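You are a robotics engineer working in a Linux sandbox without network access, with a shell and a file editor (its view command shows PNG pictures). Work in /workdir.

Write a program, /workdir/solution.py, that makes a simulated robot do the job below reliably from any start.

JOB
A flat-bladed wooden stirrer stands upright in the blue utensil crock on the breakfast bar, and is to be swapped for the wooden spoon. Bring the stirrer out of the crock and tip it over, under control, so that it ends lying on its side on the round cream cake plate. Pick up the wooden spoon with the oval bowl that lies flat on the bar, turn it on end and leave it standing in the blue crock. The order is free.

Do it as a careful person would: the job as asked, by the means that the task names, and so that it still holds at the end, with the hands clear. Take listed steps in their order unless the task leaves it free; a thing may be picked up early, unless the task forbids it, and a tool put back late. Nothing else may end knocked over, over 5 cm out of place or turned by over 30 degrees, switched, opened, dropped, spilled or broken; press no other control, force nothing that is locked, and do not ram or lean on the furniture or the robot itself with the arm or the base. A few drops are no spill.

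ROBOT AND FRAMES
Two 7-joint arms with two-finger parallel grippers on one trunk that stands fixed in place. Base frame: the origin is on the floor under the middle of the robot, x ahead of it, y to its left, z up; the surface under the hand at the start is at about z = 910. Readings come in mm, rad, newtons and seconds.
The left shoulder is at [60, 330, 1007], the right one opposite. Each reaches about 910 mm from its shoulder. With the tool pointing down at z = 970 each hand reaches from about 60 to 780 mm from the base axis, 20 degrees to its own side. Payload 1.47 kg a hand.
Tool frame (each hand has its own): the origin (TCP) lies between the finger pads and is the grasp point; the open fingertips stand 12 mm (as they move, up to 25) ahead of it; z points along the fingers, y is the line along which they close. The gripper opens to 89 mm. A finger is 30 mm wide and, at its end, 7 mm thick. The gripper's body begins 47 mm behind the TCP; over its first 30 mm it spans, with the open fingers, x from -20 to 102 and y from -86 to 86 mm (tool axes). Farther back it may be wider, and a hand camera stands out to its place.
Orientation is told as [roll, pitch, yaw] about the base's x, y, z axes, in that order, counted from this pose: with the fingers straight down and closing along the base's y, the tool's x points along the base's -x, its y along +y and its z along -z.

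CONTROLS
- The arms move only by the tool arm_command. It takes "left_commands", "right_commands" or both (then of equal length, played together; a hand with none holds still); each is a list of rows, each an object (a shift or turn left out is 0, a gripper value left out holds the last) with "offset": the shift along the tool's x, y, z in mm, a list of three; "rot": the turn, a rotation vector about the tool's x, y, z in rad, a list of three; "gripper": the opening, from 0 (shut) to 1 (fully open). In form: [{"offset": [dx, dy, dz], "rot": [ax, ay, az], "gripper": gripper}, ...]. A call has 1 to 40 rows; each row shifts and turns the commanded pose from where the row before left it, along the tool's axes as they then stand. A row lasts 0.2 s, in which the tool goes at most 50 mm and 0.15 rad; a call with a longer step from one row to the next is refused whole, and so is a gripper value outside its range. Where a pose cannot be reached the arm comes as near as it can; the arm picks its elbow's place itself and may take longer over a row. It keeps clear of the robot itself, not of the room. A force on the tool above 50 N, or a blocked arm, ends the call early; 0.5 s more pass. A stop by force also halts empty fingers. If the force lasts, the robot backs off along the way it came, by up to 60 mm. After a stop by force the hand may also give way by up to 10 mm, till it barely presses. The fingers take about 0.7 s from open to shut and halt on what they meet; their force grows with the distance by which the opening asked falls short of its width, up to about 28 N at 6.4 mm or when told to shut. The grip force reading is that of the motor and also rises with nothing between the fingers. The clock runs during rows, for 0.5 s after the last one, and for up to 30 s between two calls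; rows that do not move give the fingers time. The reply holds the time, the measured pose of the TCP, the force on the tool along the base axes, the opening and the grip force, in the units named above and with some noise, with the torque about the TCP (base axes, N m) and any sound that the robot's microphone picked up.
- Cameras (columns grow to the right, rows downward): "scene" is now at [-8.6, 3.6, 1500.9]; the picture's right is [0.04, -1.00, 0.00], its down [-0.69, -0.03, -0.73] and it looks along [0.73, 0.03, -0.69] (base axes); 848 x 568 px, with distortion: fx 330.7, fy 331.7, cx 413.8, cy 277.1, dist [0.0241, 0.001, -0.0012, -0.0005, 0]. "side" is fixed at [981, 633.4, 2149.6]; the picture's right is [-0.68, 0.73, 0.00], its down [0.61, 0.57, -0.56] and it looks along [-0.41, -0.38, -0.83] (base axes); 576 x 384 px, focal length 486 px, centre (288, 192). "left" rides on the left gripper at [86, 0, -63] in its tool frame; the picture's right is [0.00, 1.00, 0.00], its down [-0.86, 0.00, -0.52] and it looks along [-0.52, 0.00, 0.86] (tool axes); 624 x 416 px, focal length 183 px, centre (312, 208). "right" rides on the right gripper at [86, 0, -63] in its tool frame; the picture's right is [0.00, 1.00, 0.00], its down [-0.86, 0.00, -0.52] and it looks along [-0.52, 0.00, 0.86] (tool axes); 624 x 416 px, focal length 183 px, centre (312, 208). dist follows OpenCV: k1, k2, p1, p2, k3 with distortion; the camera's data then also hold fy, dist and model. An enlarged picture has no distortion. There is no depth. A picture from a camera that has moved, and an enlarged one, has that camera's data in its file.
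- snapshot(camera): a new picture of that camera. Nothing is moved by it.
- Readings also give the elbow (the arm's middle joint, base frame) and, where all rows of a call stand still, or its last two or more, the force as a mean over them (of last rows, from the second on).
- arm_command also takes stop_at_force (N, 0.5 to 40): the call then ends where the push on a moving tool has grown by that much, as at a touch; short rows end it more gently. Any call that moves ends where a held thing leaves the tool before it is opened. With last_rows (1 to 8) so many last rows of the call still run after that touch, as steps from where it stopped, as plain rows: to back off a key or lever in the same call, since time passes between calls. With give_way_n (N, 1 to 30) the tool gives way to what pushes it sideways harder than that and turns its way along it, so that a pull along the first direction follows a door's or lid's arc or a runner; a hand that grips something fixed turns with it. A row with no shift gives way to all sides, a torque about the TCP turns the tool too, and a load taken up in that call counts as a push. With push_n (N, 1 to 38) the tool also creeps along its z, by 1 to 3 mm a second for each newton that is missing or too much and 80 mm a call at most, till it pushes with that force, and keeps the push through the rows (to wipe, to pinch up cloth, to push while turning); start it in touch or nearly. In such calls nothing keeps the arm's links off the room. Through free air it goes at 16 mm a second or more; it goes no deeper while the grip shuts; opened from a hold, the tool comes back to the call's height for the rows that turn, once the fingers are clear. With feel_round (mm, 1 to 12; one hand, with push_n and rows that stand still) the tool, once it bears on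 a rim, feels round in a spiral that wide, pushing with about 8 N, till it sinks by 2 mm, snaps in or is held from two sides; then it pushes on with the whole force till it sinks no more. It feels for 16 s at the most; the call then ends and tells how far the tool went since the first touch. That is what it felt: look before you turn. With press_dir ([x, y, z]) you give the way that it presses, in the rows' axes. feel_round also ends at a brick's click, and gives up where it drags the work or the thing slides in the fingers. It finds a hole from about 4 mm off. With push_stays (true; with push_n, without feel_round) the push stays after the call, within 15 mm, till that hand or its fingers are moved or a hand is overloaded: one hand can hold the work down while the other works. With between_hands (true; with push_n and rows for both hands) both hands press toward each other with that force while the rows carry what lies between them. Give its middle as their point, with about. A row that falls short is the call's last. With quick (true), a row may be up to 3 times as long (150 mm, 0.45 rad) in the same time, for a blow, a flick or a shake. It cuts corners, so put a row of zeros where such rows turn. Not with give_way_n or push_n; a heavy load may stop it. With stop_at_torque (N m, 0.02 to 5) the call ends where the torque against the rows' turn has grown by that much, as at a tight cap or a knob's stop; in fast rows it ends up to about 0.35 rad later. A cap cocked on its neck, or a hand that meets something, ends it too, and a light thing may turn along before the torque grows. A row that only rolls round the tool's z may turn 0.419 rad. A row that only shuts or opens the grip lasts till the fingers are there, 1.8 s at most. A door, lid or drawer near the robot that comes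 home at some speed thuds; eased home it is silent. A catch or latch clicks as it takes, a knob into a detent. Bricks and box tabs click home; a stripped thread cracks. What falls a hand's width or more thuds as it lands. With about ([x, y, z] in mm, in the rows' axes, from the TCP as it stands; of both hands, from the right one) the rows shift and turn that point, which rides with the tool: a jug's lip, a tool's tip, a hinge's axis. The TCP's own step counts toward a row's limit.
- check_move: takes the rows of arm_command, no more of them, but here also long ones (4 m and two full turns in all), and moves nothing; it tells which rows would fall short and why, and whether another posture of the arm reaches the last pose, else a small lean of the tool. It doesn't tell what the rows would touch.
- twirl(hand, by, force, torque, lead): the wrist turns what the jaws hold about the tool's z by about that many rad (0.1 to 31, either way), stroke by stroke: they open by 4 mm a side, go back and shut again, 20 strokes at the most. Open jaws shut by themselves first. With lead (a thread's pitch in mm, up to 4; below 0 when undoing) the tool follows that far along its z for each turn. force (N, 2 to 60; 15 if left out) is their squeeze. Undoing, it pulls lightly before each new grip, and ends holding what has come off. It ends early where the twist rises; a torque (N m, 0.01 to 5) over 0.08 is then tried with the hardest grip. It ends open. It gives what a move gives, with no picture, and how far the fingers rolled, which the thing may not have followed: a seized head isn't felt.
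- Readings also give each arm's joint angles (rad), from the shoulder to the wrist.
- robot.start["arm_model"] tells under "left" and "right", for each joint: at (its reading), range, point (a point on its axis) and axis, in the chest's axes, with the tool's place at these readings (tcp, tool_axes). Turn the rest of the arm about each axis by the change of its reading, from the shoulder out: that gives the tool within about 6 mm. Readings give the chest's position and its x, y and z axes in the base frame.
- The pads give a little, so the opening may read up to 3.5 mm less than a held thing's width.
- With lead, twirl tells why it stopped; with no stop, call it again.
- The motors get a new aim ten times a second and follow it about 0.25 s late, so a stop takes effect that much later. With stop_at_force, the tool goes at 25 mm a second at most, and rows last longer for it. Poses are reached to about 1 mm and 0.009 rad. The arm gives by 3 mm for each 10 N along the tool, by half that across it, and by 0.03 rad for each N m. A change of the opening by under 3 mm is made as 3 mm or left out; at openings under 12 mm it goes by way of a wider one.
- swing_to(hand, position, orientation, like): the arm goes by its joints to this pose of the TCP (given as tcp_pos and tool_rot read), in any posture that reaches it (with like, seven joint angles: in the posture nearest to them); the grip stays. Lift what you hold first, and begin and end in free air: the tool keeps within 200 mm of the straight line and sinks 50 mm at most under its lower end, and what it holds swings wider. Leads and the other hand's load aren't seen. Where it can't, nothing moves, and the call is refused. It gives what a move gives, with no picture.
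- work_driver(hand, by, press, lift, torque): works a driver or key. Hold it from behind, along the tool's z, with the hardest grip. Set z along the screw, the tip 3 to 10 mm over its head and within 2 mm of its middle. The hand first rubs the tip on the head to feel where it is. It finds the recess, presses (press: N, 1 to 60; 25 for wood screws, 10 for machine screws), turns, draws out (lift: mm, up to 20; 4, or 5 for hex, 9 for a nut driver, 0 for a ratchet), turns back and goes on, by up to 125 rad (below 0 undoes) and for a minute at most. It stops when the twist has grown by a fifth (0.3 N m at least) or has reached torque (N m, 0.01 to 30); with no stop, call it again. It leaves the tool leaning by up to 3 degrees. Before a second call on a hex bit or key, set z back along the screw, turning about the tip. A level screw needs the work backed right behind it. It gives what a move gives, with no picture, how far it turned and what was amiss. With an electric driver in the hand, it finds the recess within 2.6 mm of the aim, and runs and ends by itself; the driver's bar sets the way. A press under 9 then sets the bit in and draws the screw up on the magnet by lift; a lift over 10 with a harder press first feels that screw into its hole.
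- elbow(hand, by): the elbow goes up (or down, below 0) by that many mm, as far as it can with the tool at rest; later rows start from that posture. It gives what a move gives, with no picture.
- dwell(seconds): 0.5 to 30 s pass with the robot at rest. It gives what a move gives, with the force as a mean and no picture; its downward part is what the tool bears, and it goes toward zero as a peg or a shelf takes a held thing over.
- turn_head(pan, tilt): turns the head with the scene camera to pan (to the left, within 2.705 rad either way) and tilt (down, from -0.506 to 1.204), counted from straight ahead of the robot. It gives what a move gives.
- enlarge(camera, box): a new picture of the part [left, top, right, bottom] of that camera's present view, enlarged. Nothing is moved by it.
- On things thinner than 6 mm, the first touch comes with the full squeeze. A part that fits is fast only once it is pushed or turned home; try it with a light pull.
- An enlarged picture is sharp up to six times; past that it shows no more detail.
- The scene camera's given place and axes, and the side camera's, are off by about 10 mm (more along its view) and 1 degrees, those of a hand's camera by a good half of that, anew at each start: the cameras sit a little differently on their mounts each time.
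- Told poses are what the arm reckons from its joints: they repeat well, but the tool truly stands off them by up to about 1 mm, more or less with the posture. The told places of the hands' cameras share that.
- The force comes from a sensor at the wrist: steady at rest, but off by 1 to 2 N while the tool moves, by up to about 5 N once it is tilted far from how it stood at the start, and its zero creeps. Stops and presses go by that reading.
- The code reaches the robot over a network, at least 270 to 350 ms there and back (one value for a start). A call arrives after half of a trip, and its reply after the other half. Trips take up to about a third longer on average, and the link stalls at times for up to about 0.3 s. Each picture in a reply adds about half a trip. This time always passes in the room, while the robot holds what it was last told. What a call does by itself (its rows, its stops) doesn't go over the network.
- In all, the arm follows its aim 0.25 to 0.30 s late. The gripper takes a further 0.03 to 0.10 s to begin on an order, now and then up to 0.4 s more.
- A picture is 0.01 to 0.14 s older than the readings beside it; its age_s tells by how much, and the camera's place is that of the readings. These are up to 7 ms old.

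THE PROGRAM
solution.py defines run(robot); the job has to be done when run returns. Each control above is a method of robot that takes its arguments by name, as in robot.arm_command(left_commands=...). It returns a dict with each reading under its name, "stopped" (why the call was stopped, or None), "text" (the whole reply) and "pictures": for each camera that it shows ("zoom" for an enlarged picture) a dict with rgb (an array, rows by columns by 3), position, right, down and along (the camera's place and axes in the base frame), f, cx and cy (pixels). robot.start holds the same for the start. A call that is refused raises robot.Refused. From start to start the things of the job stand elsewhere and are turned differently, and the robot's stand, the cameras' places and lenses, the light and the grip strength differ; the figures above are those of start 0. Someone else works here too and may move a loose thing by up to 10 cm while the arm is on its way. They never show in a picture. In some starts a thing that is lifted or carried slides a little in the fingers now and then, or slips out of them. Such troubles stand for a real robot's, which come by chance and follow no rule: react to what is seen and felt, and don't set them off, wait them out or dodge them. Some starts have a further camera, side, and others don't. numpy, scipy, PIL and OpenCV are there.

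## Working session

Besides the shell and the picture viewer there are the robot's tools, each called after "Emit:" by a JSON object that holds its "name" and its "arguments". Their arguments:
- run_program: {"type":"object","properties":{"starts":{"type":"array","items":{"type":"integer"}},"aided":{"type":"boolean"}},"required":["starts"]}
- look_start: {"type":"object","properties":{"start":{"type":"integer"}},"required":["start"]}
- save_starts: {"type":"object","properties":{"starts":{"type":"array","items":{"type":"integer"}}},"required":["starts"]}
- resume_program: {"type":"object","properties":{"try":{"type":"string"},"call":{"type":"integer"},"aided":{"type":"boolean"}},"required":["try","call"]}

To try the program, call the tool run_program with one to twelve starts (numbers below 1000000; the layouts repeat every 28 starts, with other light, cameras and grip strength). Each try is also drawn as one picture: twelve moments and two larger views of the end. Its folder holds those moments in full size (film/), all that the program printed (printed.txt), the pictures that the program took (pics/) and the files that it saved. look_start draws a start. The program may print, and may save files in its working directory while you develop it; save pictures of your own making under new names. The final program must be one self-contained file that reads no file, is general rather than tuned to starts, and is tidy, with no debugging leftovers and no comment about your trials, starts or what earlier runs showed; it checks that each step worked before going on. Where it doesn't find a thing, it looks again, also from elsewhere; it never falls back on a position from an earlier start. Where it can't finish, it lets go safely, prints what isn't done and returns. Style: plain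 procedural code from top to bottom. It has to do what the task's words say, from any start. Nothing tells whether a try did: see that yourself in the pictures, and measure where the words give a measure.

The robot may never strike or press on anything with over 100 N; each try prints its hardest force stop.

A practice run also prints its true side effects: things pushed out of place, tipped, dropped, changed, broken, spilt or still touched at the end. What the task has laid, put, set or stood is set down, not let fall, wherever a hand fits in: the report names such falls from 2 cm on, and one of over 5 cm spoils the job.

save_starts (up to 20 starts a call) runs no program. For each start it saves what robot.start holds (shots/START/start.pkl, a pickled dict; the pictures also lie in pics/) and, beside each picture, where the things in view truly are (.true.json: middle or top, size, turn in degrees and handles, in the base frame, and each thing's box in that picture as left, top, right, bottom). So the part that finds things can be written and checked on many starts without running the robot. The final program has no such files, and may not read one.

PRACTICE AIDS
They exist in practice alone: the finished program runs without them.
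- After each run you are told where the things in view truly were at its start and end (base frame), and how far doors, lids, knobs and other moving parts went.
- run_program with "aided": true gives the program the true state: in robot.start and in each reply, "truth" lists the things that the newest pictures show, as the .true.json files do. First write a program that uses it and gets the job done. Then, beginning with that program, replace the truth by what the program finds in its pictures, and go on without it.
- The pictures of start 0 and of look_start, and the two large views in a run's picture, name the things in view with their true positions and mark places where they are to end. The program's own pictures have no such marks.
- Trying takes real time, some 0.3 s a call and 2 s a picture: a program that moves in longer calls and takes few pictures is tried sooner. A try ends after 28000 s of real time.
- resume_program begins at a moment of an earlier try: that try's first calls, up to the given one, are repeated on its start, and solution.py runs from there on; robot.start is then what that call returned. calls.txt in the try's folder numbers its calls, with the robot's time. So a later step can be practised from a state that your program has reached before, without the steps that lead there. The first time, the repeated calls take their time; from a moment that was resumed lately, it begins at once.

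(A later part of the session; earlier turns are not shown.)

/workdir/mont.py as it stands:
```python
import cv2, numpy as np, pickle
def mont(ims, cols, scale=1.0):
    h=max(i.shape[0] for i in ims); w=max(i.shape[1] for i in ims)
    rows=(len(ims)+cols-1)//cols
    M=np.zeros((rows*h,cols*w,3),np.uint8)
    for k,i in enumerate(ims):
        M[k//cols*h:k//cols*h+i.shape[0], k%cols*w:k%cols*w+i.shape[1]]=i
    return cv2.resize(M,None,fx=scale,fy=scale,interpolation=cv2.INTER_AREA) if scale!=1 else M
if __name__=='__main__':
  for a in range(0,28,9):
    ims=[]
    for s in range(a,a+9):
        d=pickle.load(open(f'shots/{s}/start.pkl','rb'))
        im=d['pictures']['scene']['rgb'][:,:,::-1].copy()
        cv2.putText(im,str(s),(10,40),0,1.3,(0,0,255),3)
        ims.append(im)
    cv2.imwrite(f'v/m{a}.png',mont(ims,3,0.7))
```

View /workdir/v/m0.png

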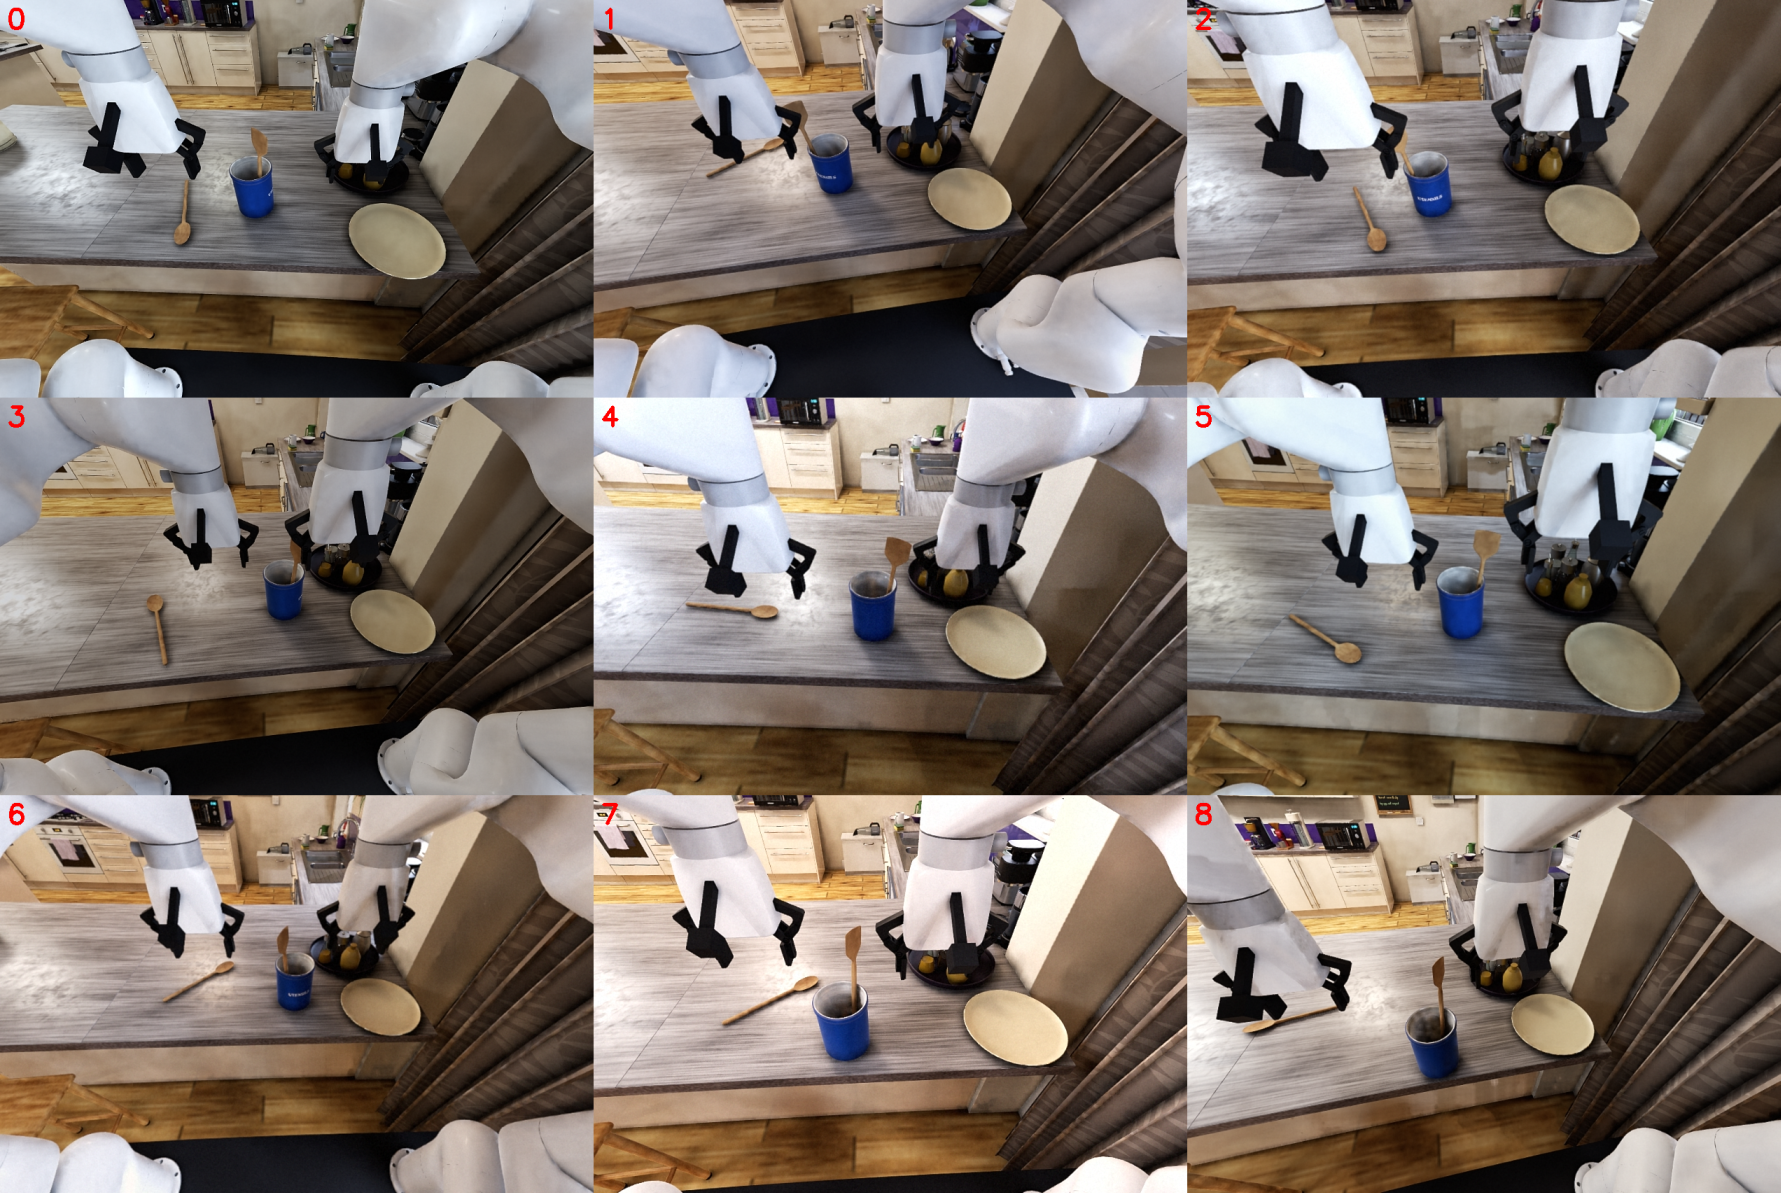

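View /workdir/v/m9.png

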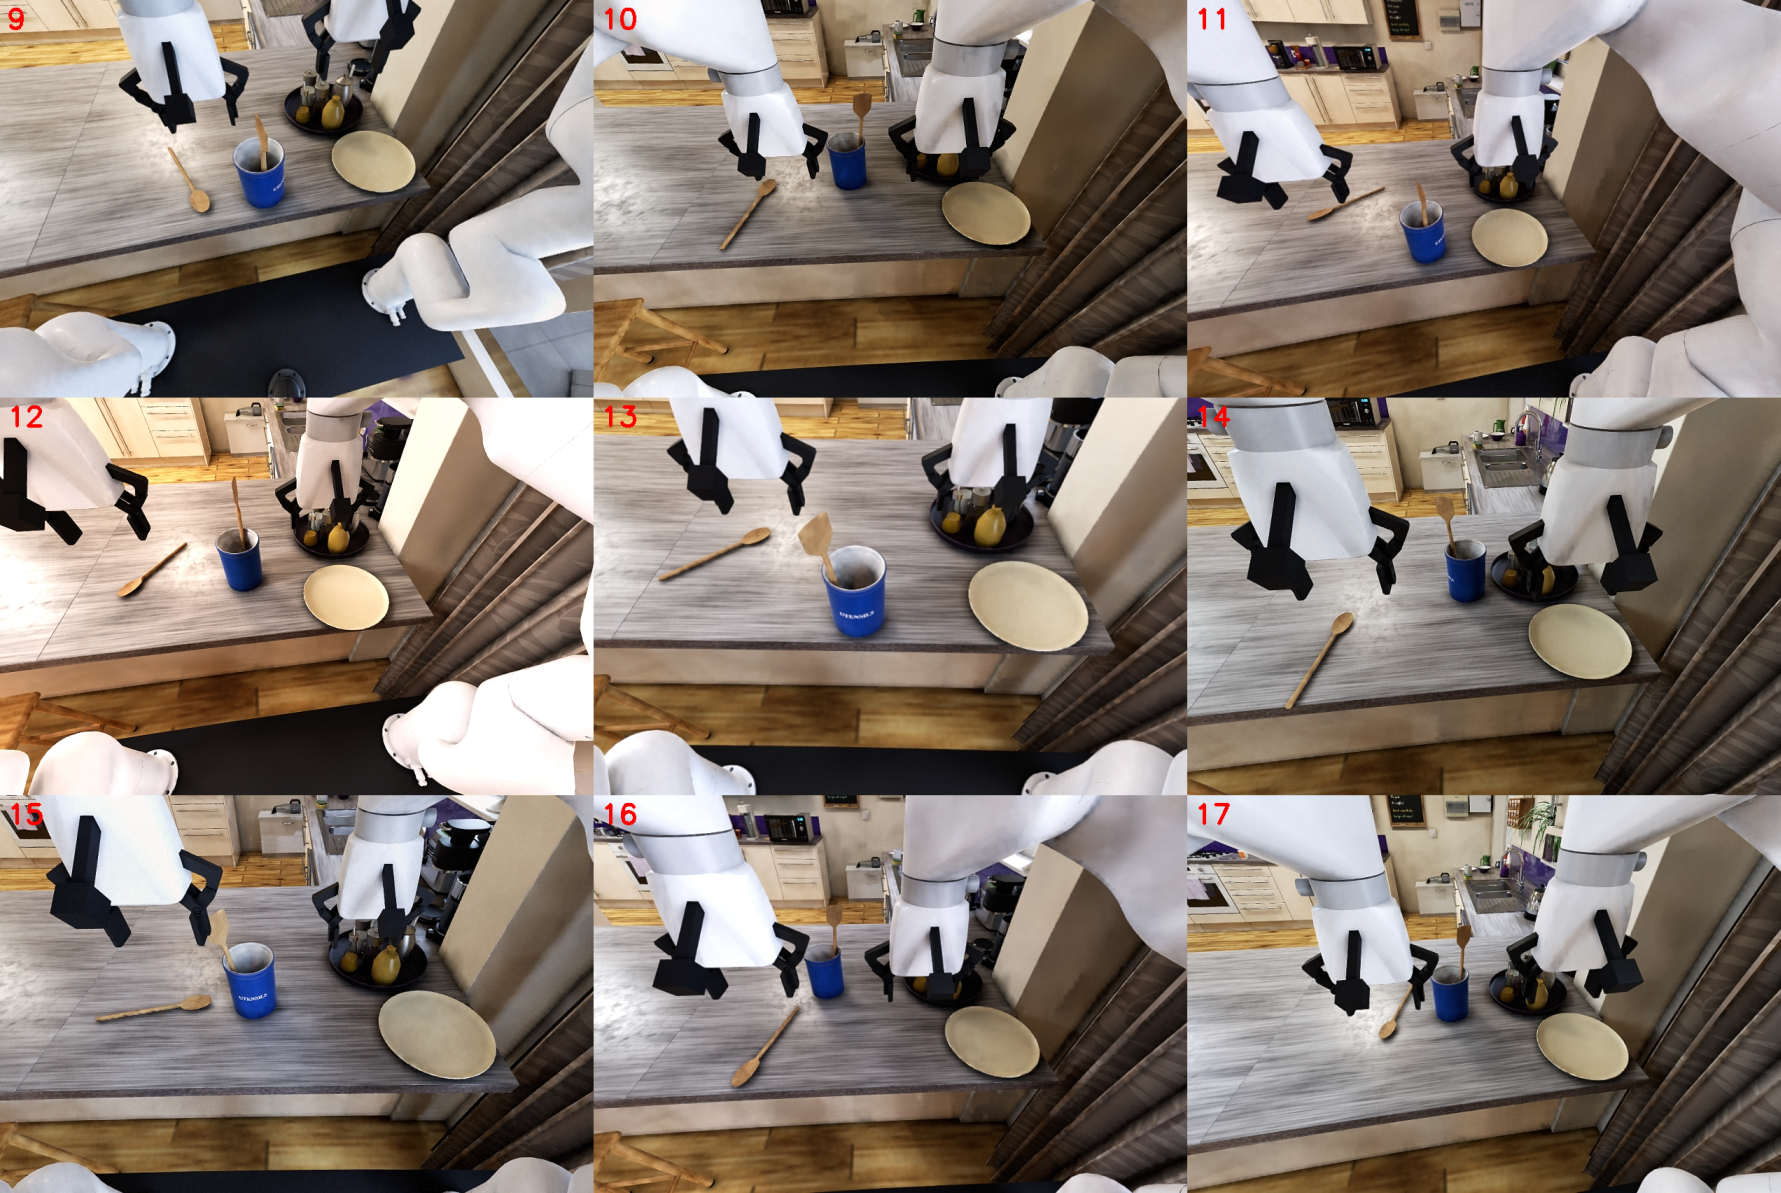

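View /workdir/v/m18.png

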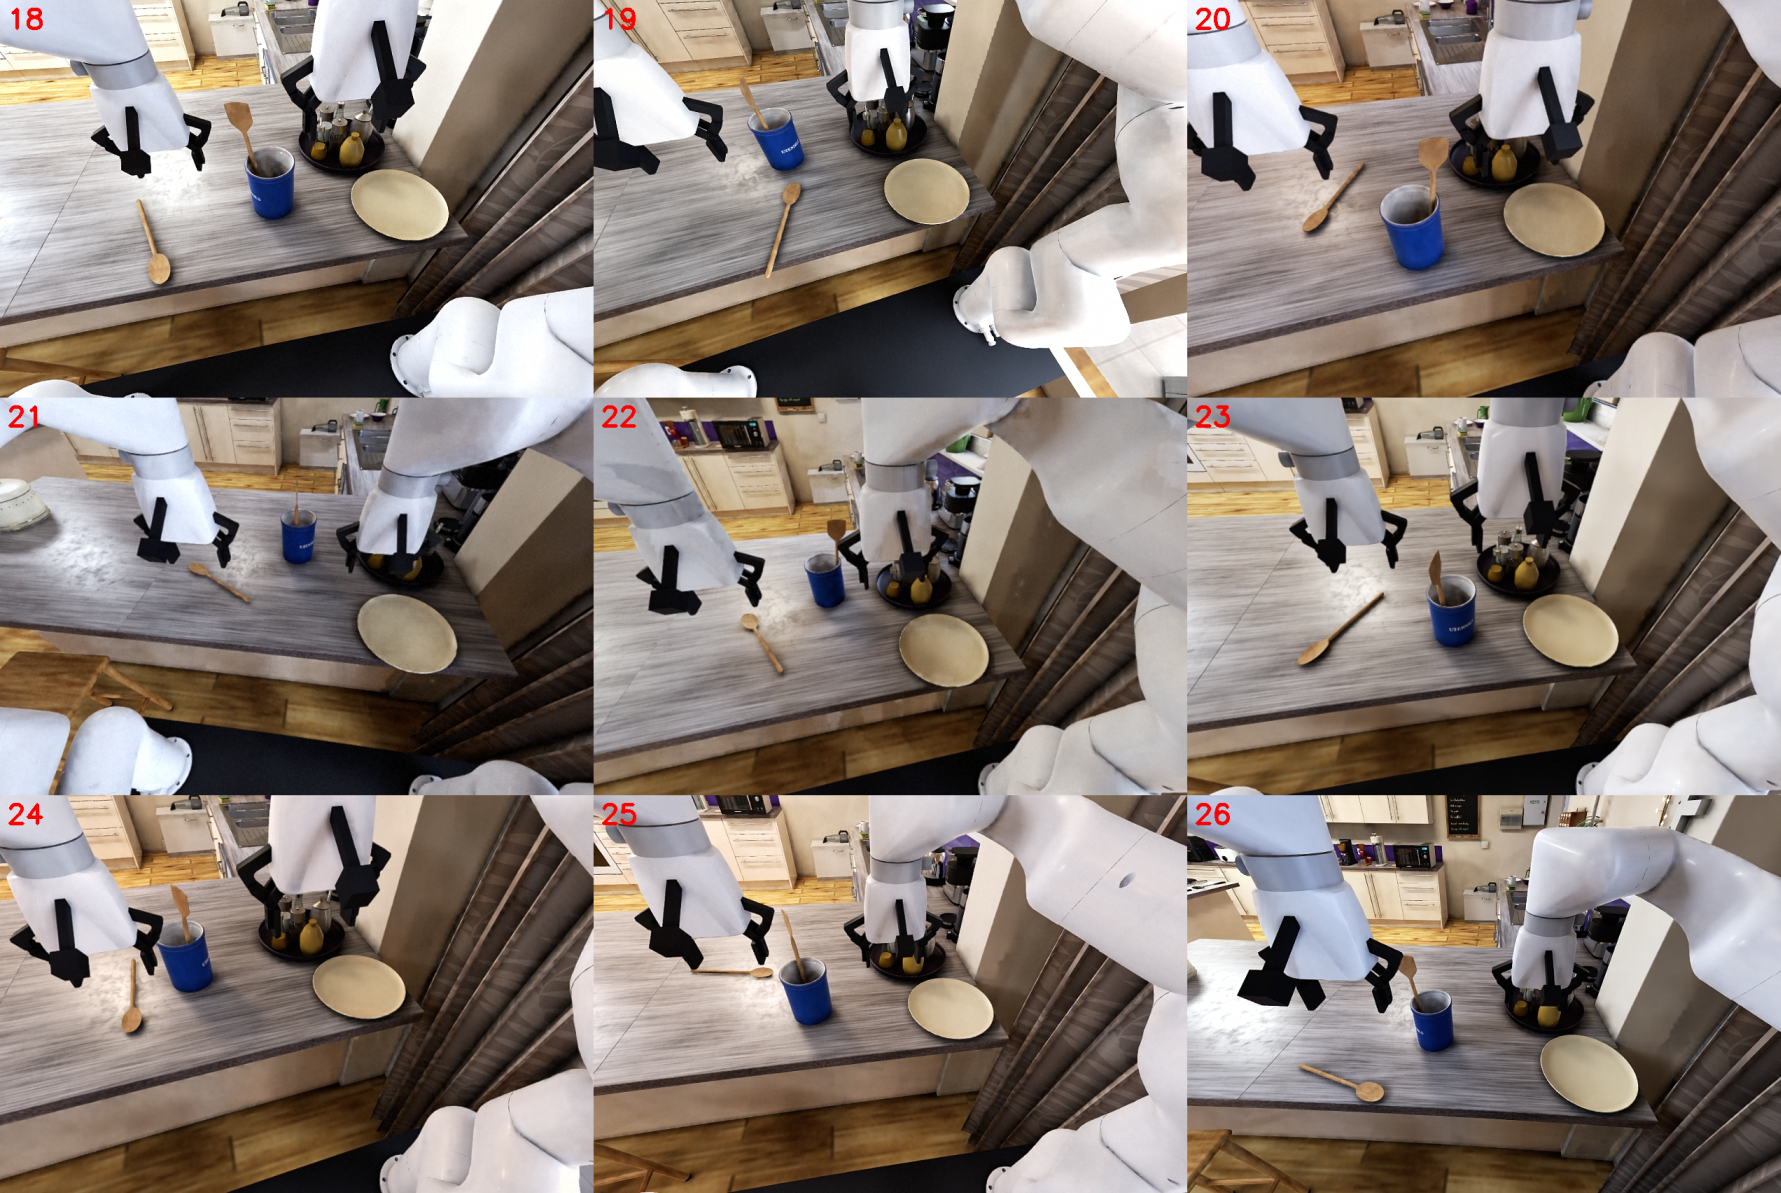

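```bash
cd /workdir; python3 - <<'E'
import pickle, numpy as np
for s in range(0,40,3):
    d=pickle.load(open(f'shots/{s}/start.pkl','rb'))
    print(s,[(c,p['rgb'].shape[:2],p['f'],p['cx'],p['cy'],p.get('model'),p.get('dist')) for c,p in d['pictures'].items()], d['pictures']['scene']['position'], d['left_joint angles'], d['right_joint angles'])
E
cat > solution.py <<'E'
import numpy as np, pickle, time, os
from scipy.spatial.transform import Rotation as Rot
DOWN = np.diag([-1.0, 1.0, -1.0])
def rot_of(rpy): return Rot.from_euler('xyz', rpy).as_matrix() @ DOWN
def rpy_of(R): return Rot.from_matrix(R @ DOWN).as_euler('xyz').tolist()
def frame(z, x):
    z=np.array(z,float); z/=np.linalg.norm(z); x=np.array(x,float); x-=z*(x@z); x/=np.linalg.norm(x)
    return np.c_[x,np.cross(z,x),z]
LOG=[]
def run(robot):
    def show(tag, r):
        print('==',tag, list(r.get('pictures',{})), round(time.time()-t0,1)); print(r['text']); LOG.append((tag,r))
    t0=time.time()
    def tr(tag,f,**k):
        try: r=f(**k); show(tag,r); return r
        except robot.Refused as e: print('REFUSED',tag,e)
    tr('enl stirrer',robot.enlarge,camera='scene',box=[300,170,440,320])
    tr('enl spoon',robot.enlarge,camera='scene',box=[200,245,330,360])
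    tr('check',robot.check_move,left_commands=[dict(offset=[0,100,-50]),dict(offset=[-900,0,0])])
    tr('move',robot.arm_command,left_commands=[dict(offset=[0,40,-10])]*4)
    tr('swing L',robot.swing_to,hand='left',position=[480,370,1060],orientation=rpy_of(frame([0,0,-1],[-1,-.3,0])))
    tr('snap L',robot.snapshot,camera='left')
    tr('enl L',robot.enlarge,camera='left',box=[200,50,420,400])
    tr('swing R',robot.swing_to,hand='right',position=[380,-100,1250],orientation=rpy_of(frame([.6,.7,-.3],[0,0,1])))
    tr('snap R',robot.snapshot,camera='right')
    tr('snap S',robot.snapshot,camera='scene')
    tr('snap side',robot.snapshot,camera='side')
    tr('head',robot.turn_head,pan=-0.7,tilt=0.5)
    tr('dwell',robot.dwell,seconds=0.5)
    pickle.dump(LOG,open('log.pkl','wb'))
    print(os.getcwd())
E
```

```text
0 [('scene', (568, 848), 330.7, 413.8, 277.1, 'radial', array([ 0.0241,  0.001 , -0.0012, -0.0005,  0.    ])), ('right', (416, 624), 183.3, 312.0, 208.0, None, None), ('left', (416, 624), 183.3, 312.0, 208.0, None, None), ('side', (384, 576), 485.8, 288.0, 192.0, None, None)] [  -8.6    3.6 1500.9] [1.007, -0.534, -0.347, 1.67, -0.188, 1.972, -2.51] [0.906, -0.25, -0.243, 1.644, -0.061, 1.74, -2.48]
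3 [('scene', (568, 848), 316.8, 413.8, 277.1, 'radial', array([ 0.0241,  0.001 , -0.0012, -0.0005,  0.    ])), ('right', (416, 624), 183.3, 312.0, 208.0, None, None), ('left', (416, 624), 183.3, 312.0, 208.0, None, None), ('side', (384, 576), 349.0, 288.0, 192.0, None, None)] [ -11.    -9.6 1497.6] [0.572, -0.15, 0.058, 1.487, 0.007, 1.806, -2.512] [0.789, -0.323, -0.047, 1.47, -0.016, 1.997, -2.403]
6 [('scene', (568, 848), 317.8, 413.8, 277.1, 'radial', array([ 0.0241,  0.001 , -0.0012, -0.0005,  0.    ])), ('right', (416, 624), 183.3, 312.0, 208.0, None, None), ('left', (416, 624), 183.3, 312.0, 208.0, None, None), ('side', (384, 576), 350.8, 288.0, 192.0, None, None)] [  -9.3   -1.8 1499.6] [1.246, -0.314, -0.511, 1.475, -0.162, 1.937, -2.443] [1.077, -0.253, -0.401, 1.443, -0.099, 1.925, -2.489]
9 [('scene', (568, 848), 329.2, 413.8, 277.1, 'radial', array([ 0.0241,  0.001 , -0.0012, -0.0005,  0.    ])), ('right', (416, 624), 183.3, 312.0, 208.0, None, None), ('left', (416, 624), 183.3, 312.0, 208.0, None, None), ('side', (384, 576), 344.5, 288.0, 192.0, None, None)] [ -24.4  -18.2 1482.1] [0.682, -0.19, 0.119, 1.475, 0.023, 1.859, -2.335] [1.422, -0.449, -0.572, 1.421, -0.274, 2.089, -2.382]
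12 [('scene', (568, 848), 335.2, 413.8, 277.1, 'radial', array([ 0.0241,  0.001 , -0.0012, -0.0005,  0.    ])), ('right', (416, 624), 183.3, 312.0, 208.0, None, None), ('left', (416, 624), 183.3, 312.0, 208.0, None, None), ('side', (384, 576), 314.0, 288.0, 192.0, None, None)] [ -14.3  -11.3 1493. ] [1.335, -0.511, -0.501, 1.47, -0.278, 2.11, -2.398] [0.827, -0.192, -0.183, 1.482, -0.037, 1.848, -2.505]
15 [('scene', (568, 848), 403.0, 413.8, 277.1, 'radial', array([ 0.0241,  0.001 , -0.0012, -0.0005,  0.    ])), ('right', (416, 624), 183.3, 312.0, 208.0, None, None), ('left', (416, 624), 183.3, 312.0, 208.0, None, None), ('side', (384, 576), 527.5, 288.0, 192.0, None, None)] [-1.0100e+01 -1.1000e+00  1.4983e+03] [0.794, -0.311, -0.075, 1.312, -0.028, 2.138, -2.435] [0.852, -0.204, -0.209, 1.487, -0.044, 1.854, -2.506]
18 [('scene', (568, 848), 365.9, 413.8, 277.1, 'radial', array([ 0.0241,  0.001 , -0.0012, -0.0005,  0.    ])), ('right', (416, 624), 183.3, 312.0, 208.0, None, None), ('left', (416, 624), 183.3, 312.0, 208.0, None, None), ('side', (384, 576), 395.2, 288.0, 192.0, None, None)] [ -13.6  -14.4 1494.6] [1.115, -0.332, -0.408, 1.695, -0.133, 1.752, -2.438] [0.806, -0.326, -0.073, 1.395, -0.028, 2.07, -2.417]
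21 [('scene', (568, 848), 335.8, 413.8, 277.1, 'radial', array([ 0.0241,  0.001 , -0.0012, -0.0005,  0.    ])), ('right', (416, 624), 183.3, 312.0, 208.0, None, None), ('left', (416, 624), 183.3, 312.0, 208.0, None, None), ('side', (384, 576), 527.5, 288.0, 192.0, None, None)] [ -12.9    8.9 1494.6] [1.208, -0.571, -0.45, 1.744, -0.251, 1.909, -2.403] [1.002, -0.272, -0.319, 1.656, -0.086, 1.745, -2.463]
24 [('scene', (568, 848), 417.4, 413.8, 277.1, 'radial', array([ 0.0241,  0.001 , -0.0012, -0.0005,  0.    ])), ('right', (416, 624), 183.3, 312.0, 208.0, None, None), ('left', (416, 624), 183.3, 312.0, 208.0, None, None), ('side', (384, 576), 527.5, 288.0, 192.0, None, None)] [ -11.5  -25.7 1502. ] [0.866, -0.236, -0.223, 1.545, -0.054, 1.826, -2.506] [0.792, -0.269, -0.072, 1.253, -0.023, 2.157, -2.429]
27 [('scene', (568, 848), 363.4, 413.8, 277.1, 'radial', array([ 0.0241,  0.001 , -0.0012, -0.0005,  0.    ])), ('right', (416, 624), 183.3, 312.0, 208.0, None, None), ('left', (416, 624), 183.3, 312.0, 208.0, None, None), ('side', (384, 576), 487.3, 288.0, 192.0, None, None)] [  -4.5  -10.3 1509.6] [0.794, -0.311, -0.054, 1.424, -0.019, 2.03, -2.407] [0.712, -0.269, 0.023, 1.417, 0.007, 1.993, -2.403]
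30 [('scene', (568, 848), 357.5, 413.8, 277.1, 'radial', array([ 0.0241,  0.001 , -0.0012, -0.0005,  0.    ])), ('right', (416, 624), 183.3, 312.0, 208.0, None, None), ('left', (416, 624), 183.3, 312.0, 208.0, None, None), ('side', (384, 576), 354.2, 288.0, 192.0, None, None)] [ -13.1  -13.  1495.1] [1.555, -0.604, -0.565, 1.503, -0.368, 2.135, -2.271] [0.721, -0.15, 0.072, 1.311, 0.012, 1.981, -2.344]
33 [('scene', (568, 848), 369.8, 413.8, 277.1, 'radial', array([ 0.0241,  0.001 , -0.0012, -0.0005,  0.    ])), ('right', (416, 624), 183.3, 312.0, 208.0, None, None), ('left', (416, 624), 183.3, 312.0, 208.0, None, None), ('side', (384, 576), 485.7, 288.0, 192.0, None, None)] [  -4.7    7.  1508.6] [1.283, -0.541, -0.489, 1.662, -0.264, 1.957, -2.386] [0.66, -0.173, -0.014, 1.58, -0.003, 1.735, -2.492]
36 [('scene', (568, 848), 420.4, 413.8, 277.1, 'radial', array([ 0.0241,  0.001 , -0.0012, -0.0005,  0.    ])), ('right', (416, 624), 183.3, 312.0, 208.0, None, None), ('left', (416, 624), 183.3, 312.0, 208.0, None, None), ('side', (384, 576), 445.9, 288.0, 192.0, None, None)] [ -12.2   -9.  1495.6] [1.169, -0.375, -0.452, 1.518, -0.175, 1.96, -2.463] [0.588, -0.157, 0.061, 1.564, 0.007, 1.733, -2.494]
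39 [('scene', (568, 848), 436.3, 413.8, 277.1, 'radial', array([ 0.0241,  0.001 , -0.0012, -0.0005,  0.    ])), ('right', (416, 624), 183.3, 312.0, 208.0, None, None), ('left', (416, 624), 183.3, 312.0, 208.0, None, None), ('side', (384, 576), 381.6, 288.0, 192.0, None, None)] [-1.3800e+01  9.0000e-01  1.4927e+03] [0.958, -0.422, -0.175, 1.398, -0.087, 2.159, -2.393] [0.728, -0.173, 0.045, 1.3, 0.009, 2.014, -2.365]
```

Emit:
{"name": "run_program", "arguments": {"starts": [0], "aided": true}}

```text
start 0: the program ran to its end; ended at 16 s after 13 calls; force stops 0; side effects: none; picture: runs/003_start0/film.png
truly, at the start (base frame, mm): wooden spatula middle [513.0, 110.0, 1068.0], turned -132.0 degrees; cake plate middle [427.0, -283.0, 919.0], turned -3.0 degrees; wooden spoon middle [520.0, 379.0, 918.0], turned -162.0 degrees; utensil crock middle [548.0, 142.0, 990.0], turned 2.0 degrees; honey pot middle [647.0, -264.0, 975.0], turned 180.0 degrees; oil cruet middle [716.0, -178.0, 985.0], turned 180.0 degrees; pepper grinder middle [725.0, -241.0, 979.0], turned 180.0 degrees
truly, at the end (base frame, mm): wooden spatula middle [513.0, 110.0, 1068.0], turned -132.0 degrees; cake plate middle [427.0, -283.0, 919.0], turned -3.0 degrees; wooden spoon middle [520.0, 379.0, 918.0], turned -162.0 degrees; utensil crock middle [548.0, 142.0, 990.0], turned 2.0 degrees; honey pot middle [647.0, -264.0, 975.0], turned 180.0 degrees
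ken
== enl L ['zoom'] 12.2
1.19 times; it has an f, cx and cy of its own
== swing R [] 21.9
time: 11.6
left_tcp_pos: [480.0, 370.4, 1060.2]
left_tool_rot: [-0.002, 0.0, 0.286]
left_force: [0.1, 0.3, 0.2]
left_wrist_torque: [-0.04, 0.01, 0.0]
left_opening: 88.8
left_grasp_force: 0.1
left_joint angles: [1.063, -0.393, -0.969, 1.97, -0.323, 1.408, -2.67]
left_elbow: [57.1, 425.1, 1289.1]
right_tcp_pos: [380.1, -100.2, 1250.3]
right_tool_rot: [0.003, 1.26, -2.274]
right_force: [1.7, 0.4, 0.4]
right_wrist_torque: [-0.04, 0.13, 0.19]
right_opening: 88.8
right_grasp_force: 0.1
right_joint angles: [-0.141, -0.593, 0.101, 2.217, -1.861, -0.942, 1.733]
right_elbow: [-58.8, -308.2, 1278.9]
chest position: [-0.0, -0.2, 1007.2]
chest axes: [[1.0, 0.0, 0.0], [0.0, 1.0, 0.0], [0.0, 0.0, 1.0]]
head pan, tilt: [0.038, 0.759]
== snap R ['right'] 23.9
taken
== snap S ['scene'] 25.8
taken
== snap side ['side'] 27.1
taken
== head [] 30.1
time: 14.9
left_tcp_pos: [480.0, 370.5, 1060.2]
left_tool_rot: [-0.002, 0.0, 0.286]
left_force: [0.2, 0.2, 0.0]
left_wrist_torque: [-0.04, 0.02, 0.0]
left_opening: 88.8
left_grasp_force: 0.0
left_joint angles: [1.063, -0.393, -0.969, 1.97, -0.323, 1.408, -2.67]
left_elbow: [57.1, 425.1, 1289.1]
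right_tcp_pos: [380.3, -99.9, 1250.4]
right_tool_rot: [0.007, 1.26, -2.269]
right_force: [1.5, 0.6, 0.3]
right_wrist_torque: [-0.04, 0.12, 0.14]
right_opening: 88.8
right_grasp_force: 0.0
right_joint angles: [-0.141, -0.593, 0.101, 2.217, -1.861, -0.942, 1.731]
right_elbow: [-58.8, -308.2, 1278.9]
chest position: [-0.0, -0.2, 1007.2]
chest axes: [[1.0, 0.0, 0.0], [0.0, 1.0, 0.0], [0.0, 0.0, 1.0]]
head pan, tilt: [-0.7, 0.501]
== dwell [] 32.1
time: 16.2
left_tcp_pos: [480.0, 370.5, 1060.2]
left_tool_rot: [-0.002, 0.0, 0.286]
left_force: [0.4, 0.3, -0.1]
left_mean force: [0.07, 0.33, 0.04]
left_wrist_torque: [-0.04, 0.06, 0.0]
left_opening: 88.8
left_grasp_force: 0.0
left_joint angles: [1.063, -0.393, -0.969, 1.97, -0.323, 1.408, -2.67]
left_elbow: [57.1, 425.1, 1289.1]
right_tcp_pos: [380.3, -100.0, 1250.4]
right_tool_rot: [0.007, 1.26, -2.269]
right_force: [1.6, 0.3, 0.7]
right_mean force: [1.54, 0.54, 0.69]
right_wrist_torque: [-0.07, 0.16, 0.19]
right_opening: 88.8
right_grasp_force: 0.0
right_joint angles: [-0.141, -0.593, 0.101, 2.217, -1.861, -0.942, 1.731]
right_elbow: [-58.8, -308.2, 1278.9]
chest position: [-0.0, -0.2, 1007.2]
chest axes: [[1.0, 0.0, 0.0], [0.0, 1.0, 0.0], [0.0, 0.0, 1.0]]
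head pan, tilt: [-0.7, 0.501]
/workdir/runs/003_start0
```

```bash
cd /workdir; ls runs/003_start0 runs/003_start0/pics; head -c 2600 runs/003_start0/printed.txt; cat runs/003_start0/calls.txt; python3 - <<'E'
import pickle
L=pickle.load(open('runs/003_start0/log.pkl','rb'))
for t,r in L[:4]:
    print(t,list(r.keys()))
    for c,p in r['pictures'].items(): print('  ',c,{a:(b if a!='rgb' else b.shape) for a,b in p.items()})
E
```

```text
runs/003_start0:
calls.txt
film
film.png
log.pkl
pics
printed.txt
solution.py

runs/003_start0/pics:
000_left.json
000_left.png
000_right.json
000_right.png
000_scene.json
000_scene.png
000_side.json
000_side.png
001_zoom.json
001_zoom.png
002_zoom.json
002_zoom.png
006_left.json
006_left.png
008_zoom.json
008_zoom.png
011_right.json
011_right.png
012_scene.json
012_scene.png
013_side.json
013_side.png
== enl stirrer ['zoom'] 1.3
3.83 times; it has an f, cx and cy of its own
== enl spoon ['zoom'] 2.9
5.00 times; it has an f, cx and cy of its own
== check [] 4.0
left hand would fall short: row 2 (row 2: joint 7 at its end (1 is at the shoulder); short by 709.0 mm and 0.0 rad; no clear posture reaches the last pose from here)
== move [] 6.5
time: 2.9
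left_tcp_pos: [318.3, 388.3, 1281.1]
left_tool_rot: [-0.004, 0.0, 0.0]
left_force: [0.3, -0.3, -0.3]
left_wrist_torque: [0.03, 0.03, 0.0]
left_opening: 88.8
left_grasp_force: 0.1
left_joint angles: [0.974, -0.613, -0.545, 1.468, -0.367, 2.18, -2.845]
left_elbow: [8.0, 454.1, 1272.9]
right_tcp_pos: [374.9, -114.2, 1190.7]
right_tool_rot: [0.0, 0.0, -0.002]
right_force: [0.1, 0.0, -0.3]
right_wrist_torque: [0.0, 0.03, 0.0]
right_opening: 88.8
right_grasp_force: 0.0
right_joint angles: [0.906, -0.251, -0.243, 1.644, -0.061, 1.74, -2.48]
right_elbow: [55.9, -356.1, 1303.1]
left joints allow a turn about the tool's z of: [1.047, -6.283]
chest position: [-0.0, -0.3, 1007.2]
chest axes: [[1.0, 0.0, 0.0], [0.0, 1.0, 0.0002], [0.0, -0.0002, 1.0]]
head pan, tilt: [0.038, 0.759]
== swing L [] 9.5
time: 4.8
left_tcp_pos: [480.2, 370.5, 1059.9]
left_tool_rot: [-0.002, 0.002, 0.286]
left_force: [0.2, 0.2, 0.0]
left_wrist_torque: [-0.02, 0.02, 0.01]
left_opening: 88.8
left_grasp_force: 0.1
left_joint angles: [1.065, -0.387, -0.972, 1.967, -0.321, 1.41, -2.672]
left_elbow: [56.9, 424.1, 1289.1]
right_tcp_pos: [374.9, -114.2, 1190.8]
right_tool_rot: [0.0, 0.0, -0.002]
right_force: [-0.1, 0.0, -0.1]
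right_wrist_torque: [0.02, -0.01, 0.01]
right_opening: 88.8
right_grasp_force: 0.0
right_joint angles: [0.906, -0.251, -0.243, 1.644, -0.061, 1.74, -2.48]
right_elbow: [55.9, -356.1, 1303.1]
chest position: [-0.0, -0.2, 1007.2]
chest axes: [[1.0, 0.0, 0.0], [0.0, 1.0, 0.0], [0.0, 0.0, 1.0]]
head pan, tilt: [0.038, 0.759]
== snap L ['left'] 10.5
taken
== enl L ['zoom'] 12.2
1.19 times; it has an f, cx and cy of its own
== swing R [] 21.9
time: 11.6
left_tcp_pos: [480.0, 370.4, 1060.2]
left_tool_rot: [-0.002, 0.0, 0.286]
left_force: [0.1, 0.3, 0.2]
left_wrist_torque: [-0.04, 0.01, 0.0]
left_opening: 88.8
left_grasp_force: 0.1
left_joint angles: [1.063, -0.393, -0.969, 1.97, -0.323, 1.408, -2.67]
left_elbow: [57.1, 425.1, 1289.1]
right_tcp_pos: [380.1, -100.2, 1250.3]
right_tool_rot: [0.003, 1.26, -2.274]
right_force: [1.7, 0.4, 0.4]
right_wrist_torque: [-0.04, 0.13, 0.19]
right_opening: 88.8
right_grasp_force: 0.1
right_joint angles: [-0.141, -0.593, 0.101, 2.217, -1.861, -0.942, 1.733]
right_elbow: [-58.8, -308.2, 1278.9]
chest pos1 0.2 s enlarge
2 0.7 s enlarge
3 1.2 s check_move
4 2.9 s arm_command
5 4.8 s swing_to
6 5.2 s snapshot
7 5.6 s enlarge
8 11.6 s swing_to
9 11.9 s snapshot
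10 12.4 s snapshot
11 13.0 s snapshot
12 14.9 s turn_head
13 16.2 s dwell
enl stirrer ['stopped', 'text', '3.83 times; it has an f, cx and cy of its own', 'truth', 'pictures']
   zoom {'position': array([  -8.6,    3.6, 1500.9]), 'right': array([ 0.0384, -0.9993,  0.    ]), 'down': array([-0.6873, -0.0264, -0.7259]), 'along': array([ 0.7253,  0.0279, -0.6878]), 'f': 1267.5, 'cx': 590.9, 'cy': 407.7, 'age_s': 0.04, 'rgb': (572, 848, 3)}
enl spoon ['stopped', 'text', '5.00 times; it has an f, cx and cy of its own', 'truth', 'pictures']
   zoom {'position': array([  -8.6,    3.6, 1500.9]), 'right': array([ 0.0384, -0.9993,  0.    ]), 'down': array([-0.6873, -0.0264, -0.7259]), 'along': array([ 0.7253,  0.0279, -0.6878]), 'f': 1652.3, 'cx': 1161.0, 'cy': 159.4, 'age_s': 0.028, 'rgb': (572, 848, 3)}
check ['stopped', 'text', 'left hand would fall short', 'truth', 'pictures']
move ['stopped', 'text', 'time', 'left_tcp_pos', 'left_tool_rot', 'left_force', 'left_wrist_torque', 'left_opening', 'left_grasp_force', 'left_joint angles', 'left_elbow', 'right_tcp_pos', 'right_tool_rot', 'right_force', 'right_wrist_torque', 'right_opening', 'right_grasp_force', 'right_joint angles', 'right_elbow', "left joints allow a turn about the tool's z of", 'chest position', 'chest axes', 'head pan, tilt', 'truth', 'pictures']
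```

```bash
cd /workdir; python3 - <<'E'
import cv2
from mont import mont
p='runs/003_start0/pics/'
cv2.imwrite('v/a.png',mont([cv2.imread(p+n+'.png') for n in ['001_zoom','002_zoom','006_left','011_right','012_scene','013_side']],2))
E
```

```text
(no output)
```

View /workdir/v/a.png

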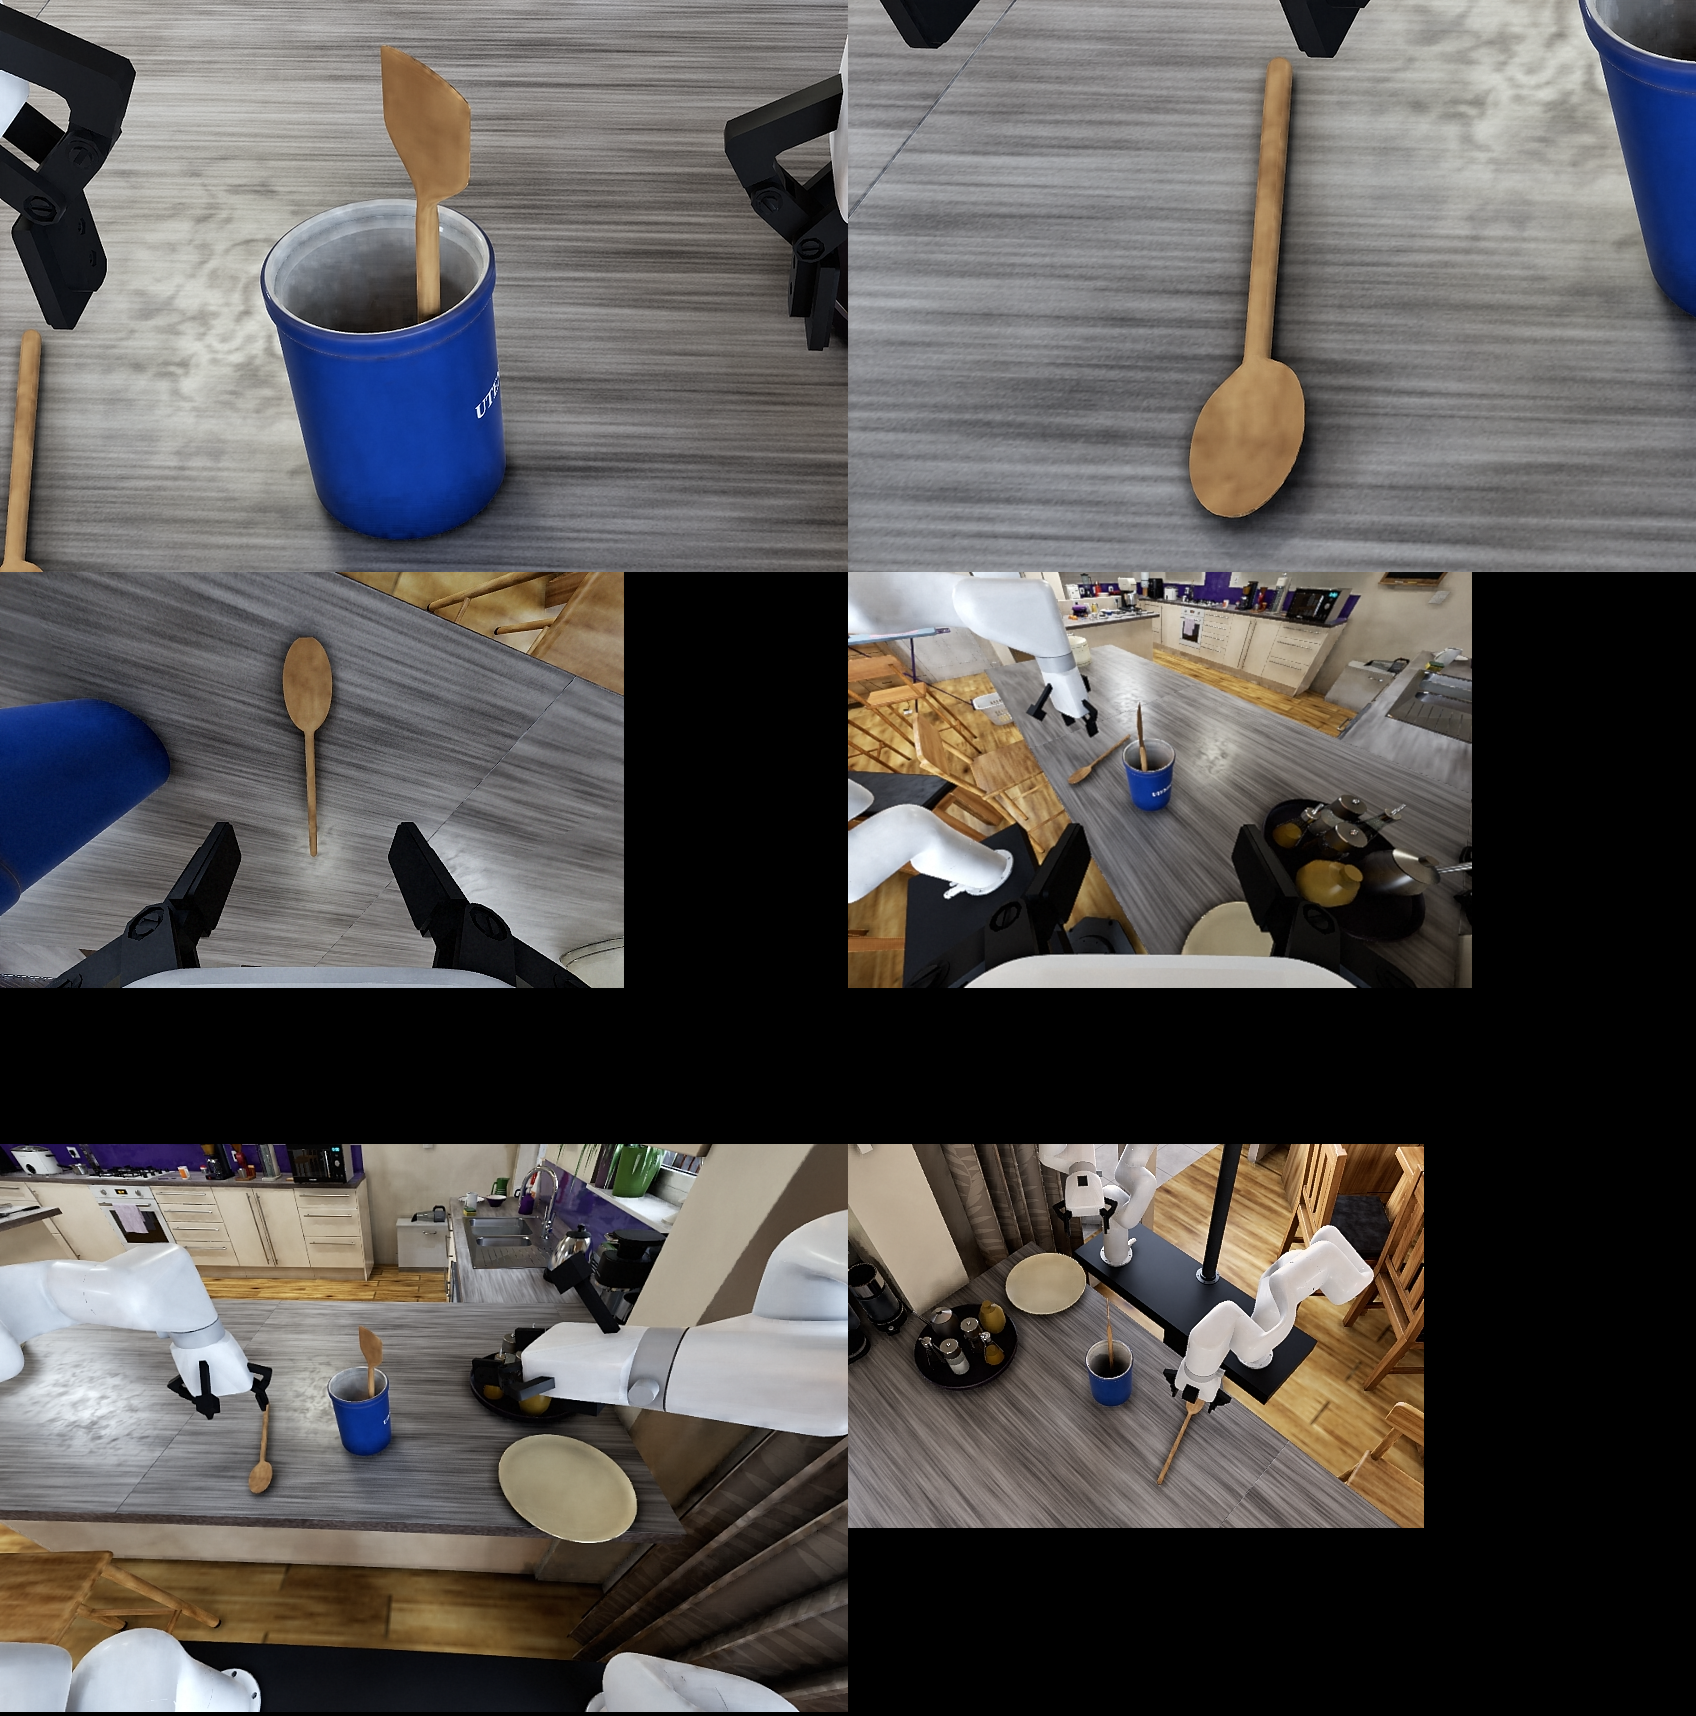

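```bash
cd /workdir; cat > rect.py <<'E'
import cv2, numpy as np, pickle
from mont import mont
def project(cam,P):
    d=np.asarray(P,float)-cam['position']
    z=d@cam['along']; z=np.where(z>1,z,np.nan)
    x=d@cam['right']/z; y=d@cam['down']/z
    if 'dist' in cam:
        k1,k2,p1,p2,k3=cam['dist']; r=x*x+y*y; g=1+k1*r+k2*r*r+k3*r**3
        x,y=x*g+2*p1*x*y+p2*(r+2*x*x), y*g+p1*(r+2*y*y)+2*p2*x*y
    return np.stack([cam['cx']+cam['f']*x, cam['cy']+cam.get('fy',cam['f'])*y],-1)
def top(cam,x0,x1,y0,y1,z,s):
    X,Y=np.meshgrid(np.arange(x1,x0,-s),np.arange(y1,y0,-s),indexing='ij')
    uv=np.nan_to_num(project(cam,np.stack([X,Y,X*0+z],-1)),nan=-9).astype(np.float32)
    return cv2.remap(cam['rgb'],uv[...,0],uv[...,1],cv2.INTER_LINEAR)
if __name__=='__main__':
    ims=[]
    for s in [0,4,9,11,25,17]:
        d=pickle.load(open(f'shots/{s}/start.pkl','rb'))
        for c in ['side' if s in (0,11,25) else 'scene']:
            im=top(d['pictures'][c],100,1100,-700,300,910,2)[:,:,::-1].copy()
            for x in range(100,1101,100): cv2.line(im,(0,(1100-x)//2),(500,(1100-x)//2),(0,255,0),1); cv2.putText(im,str(x),(0,(1100-x)//2),0,.4,(0,255,255),1)
            for y in range(-700,301,100): cv2.line(im,((300-y)//2,0),((300-y)//2,500),(0,255,0),1); cv2.putText(im,str(y),((300-y)//2,490),0,.4,(0,255,255),1)
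            cv2.putText(im,str(s),(40,40),0,1,(0,0,255),2)
            ims.append(im)
    cv2.imwrite('v/a.png',mont(ims,3))
E
python3 rect.py
```

```text
(no output)
```

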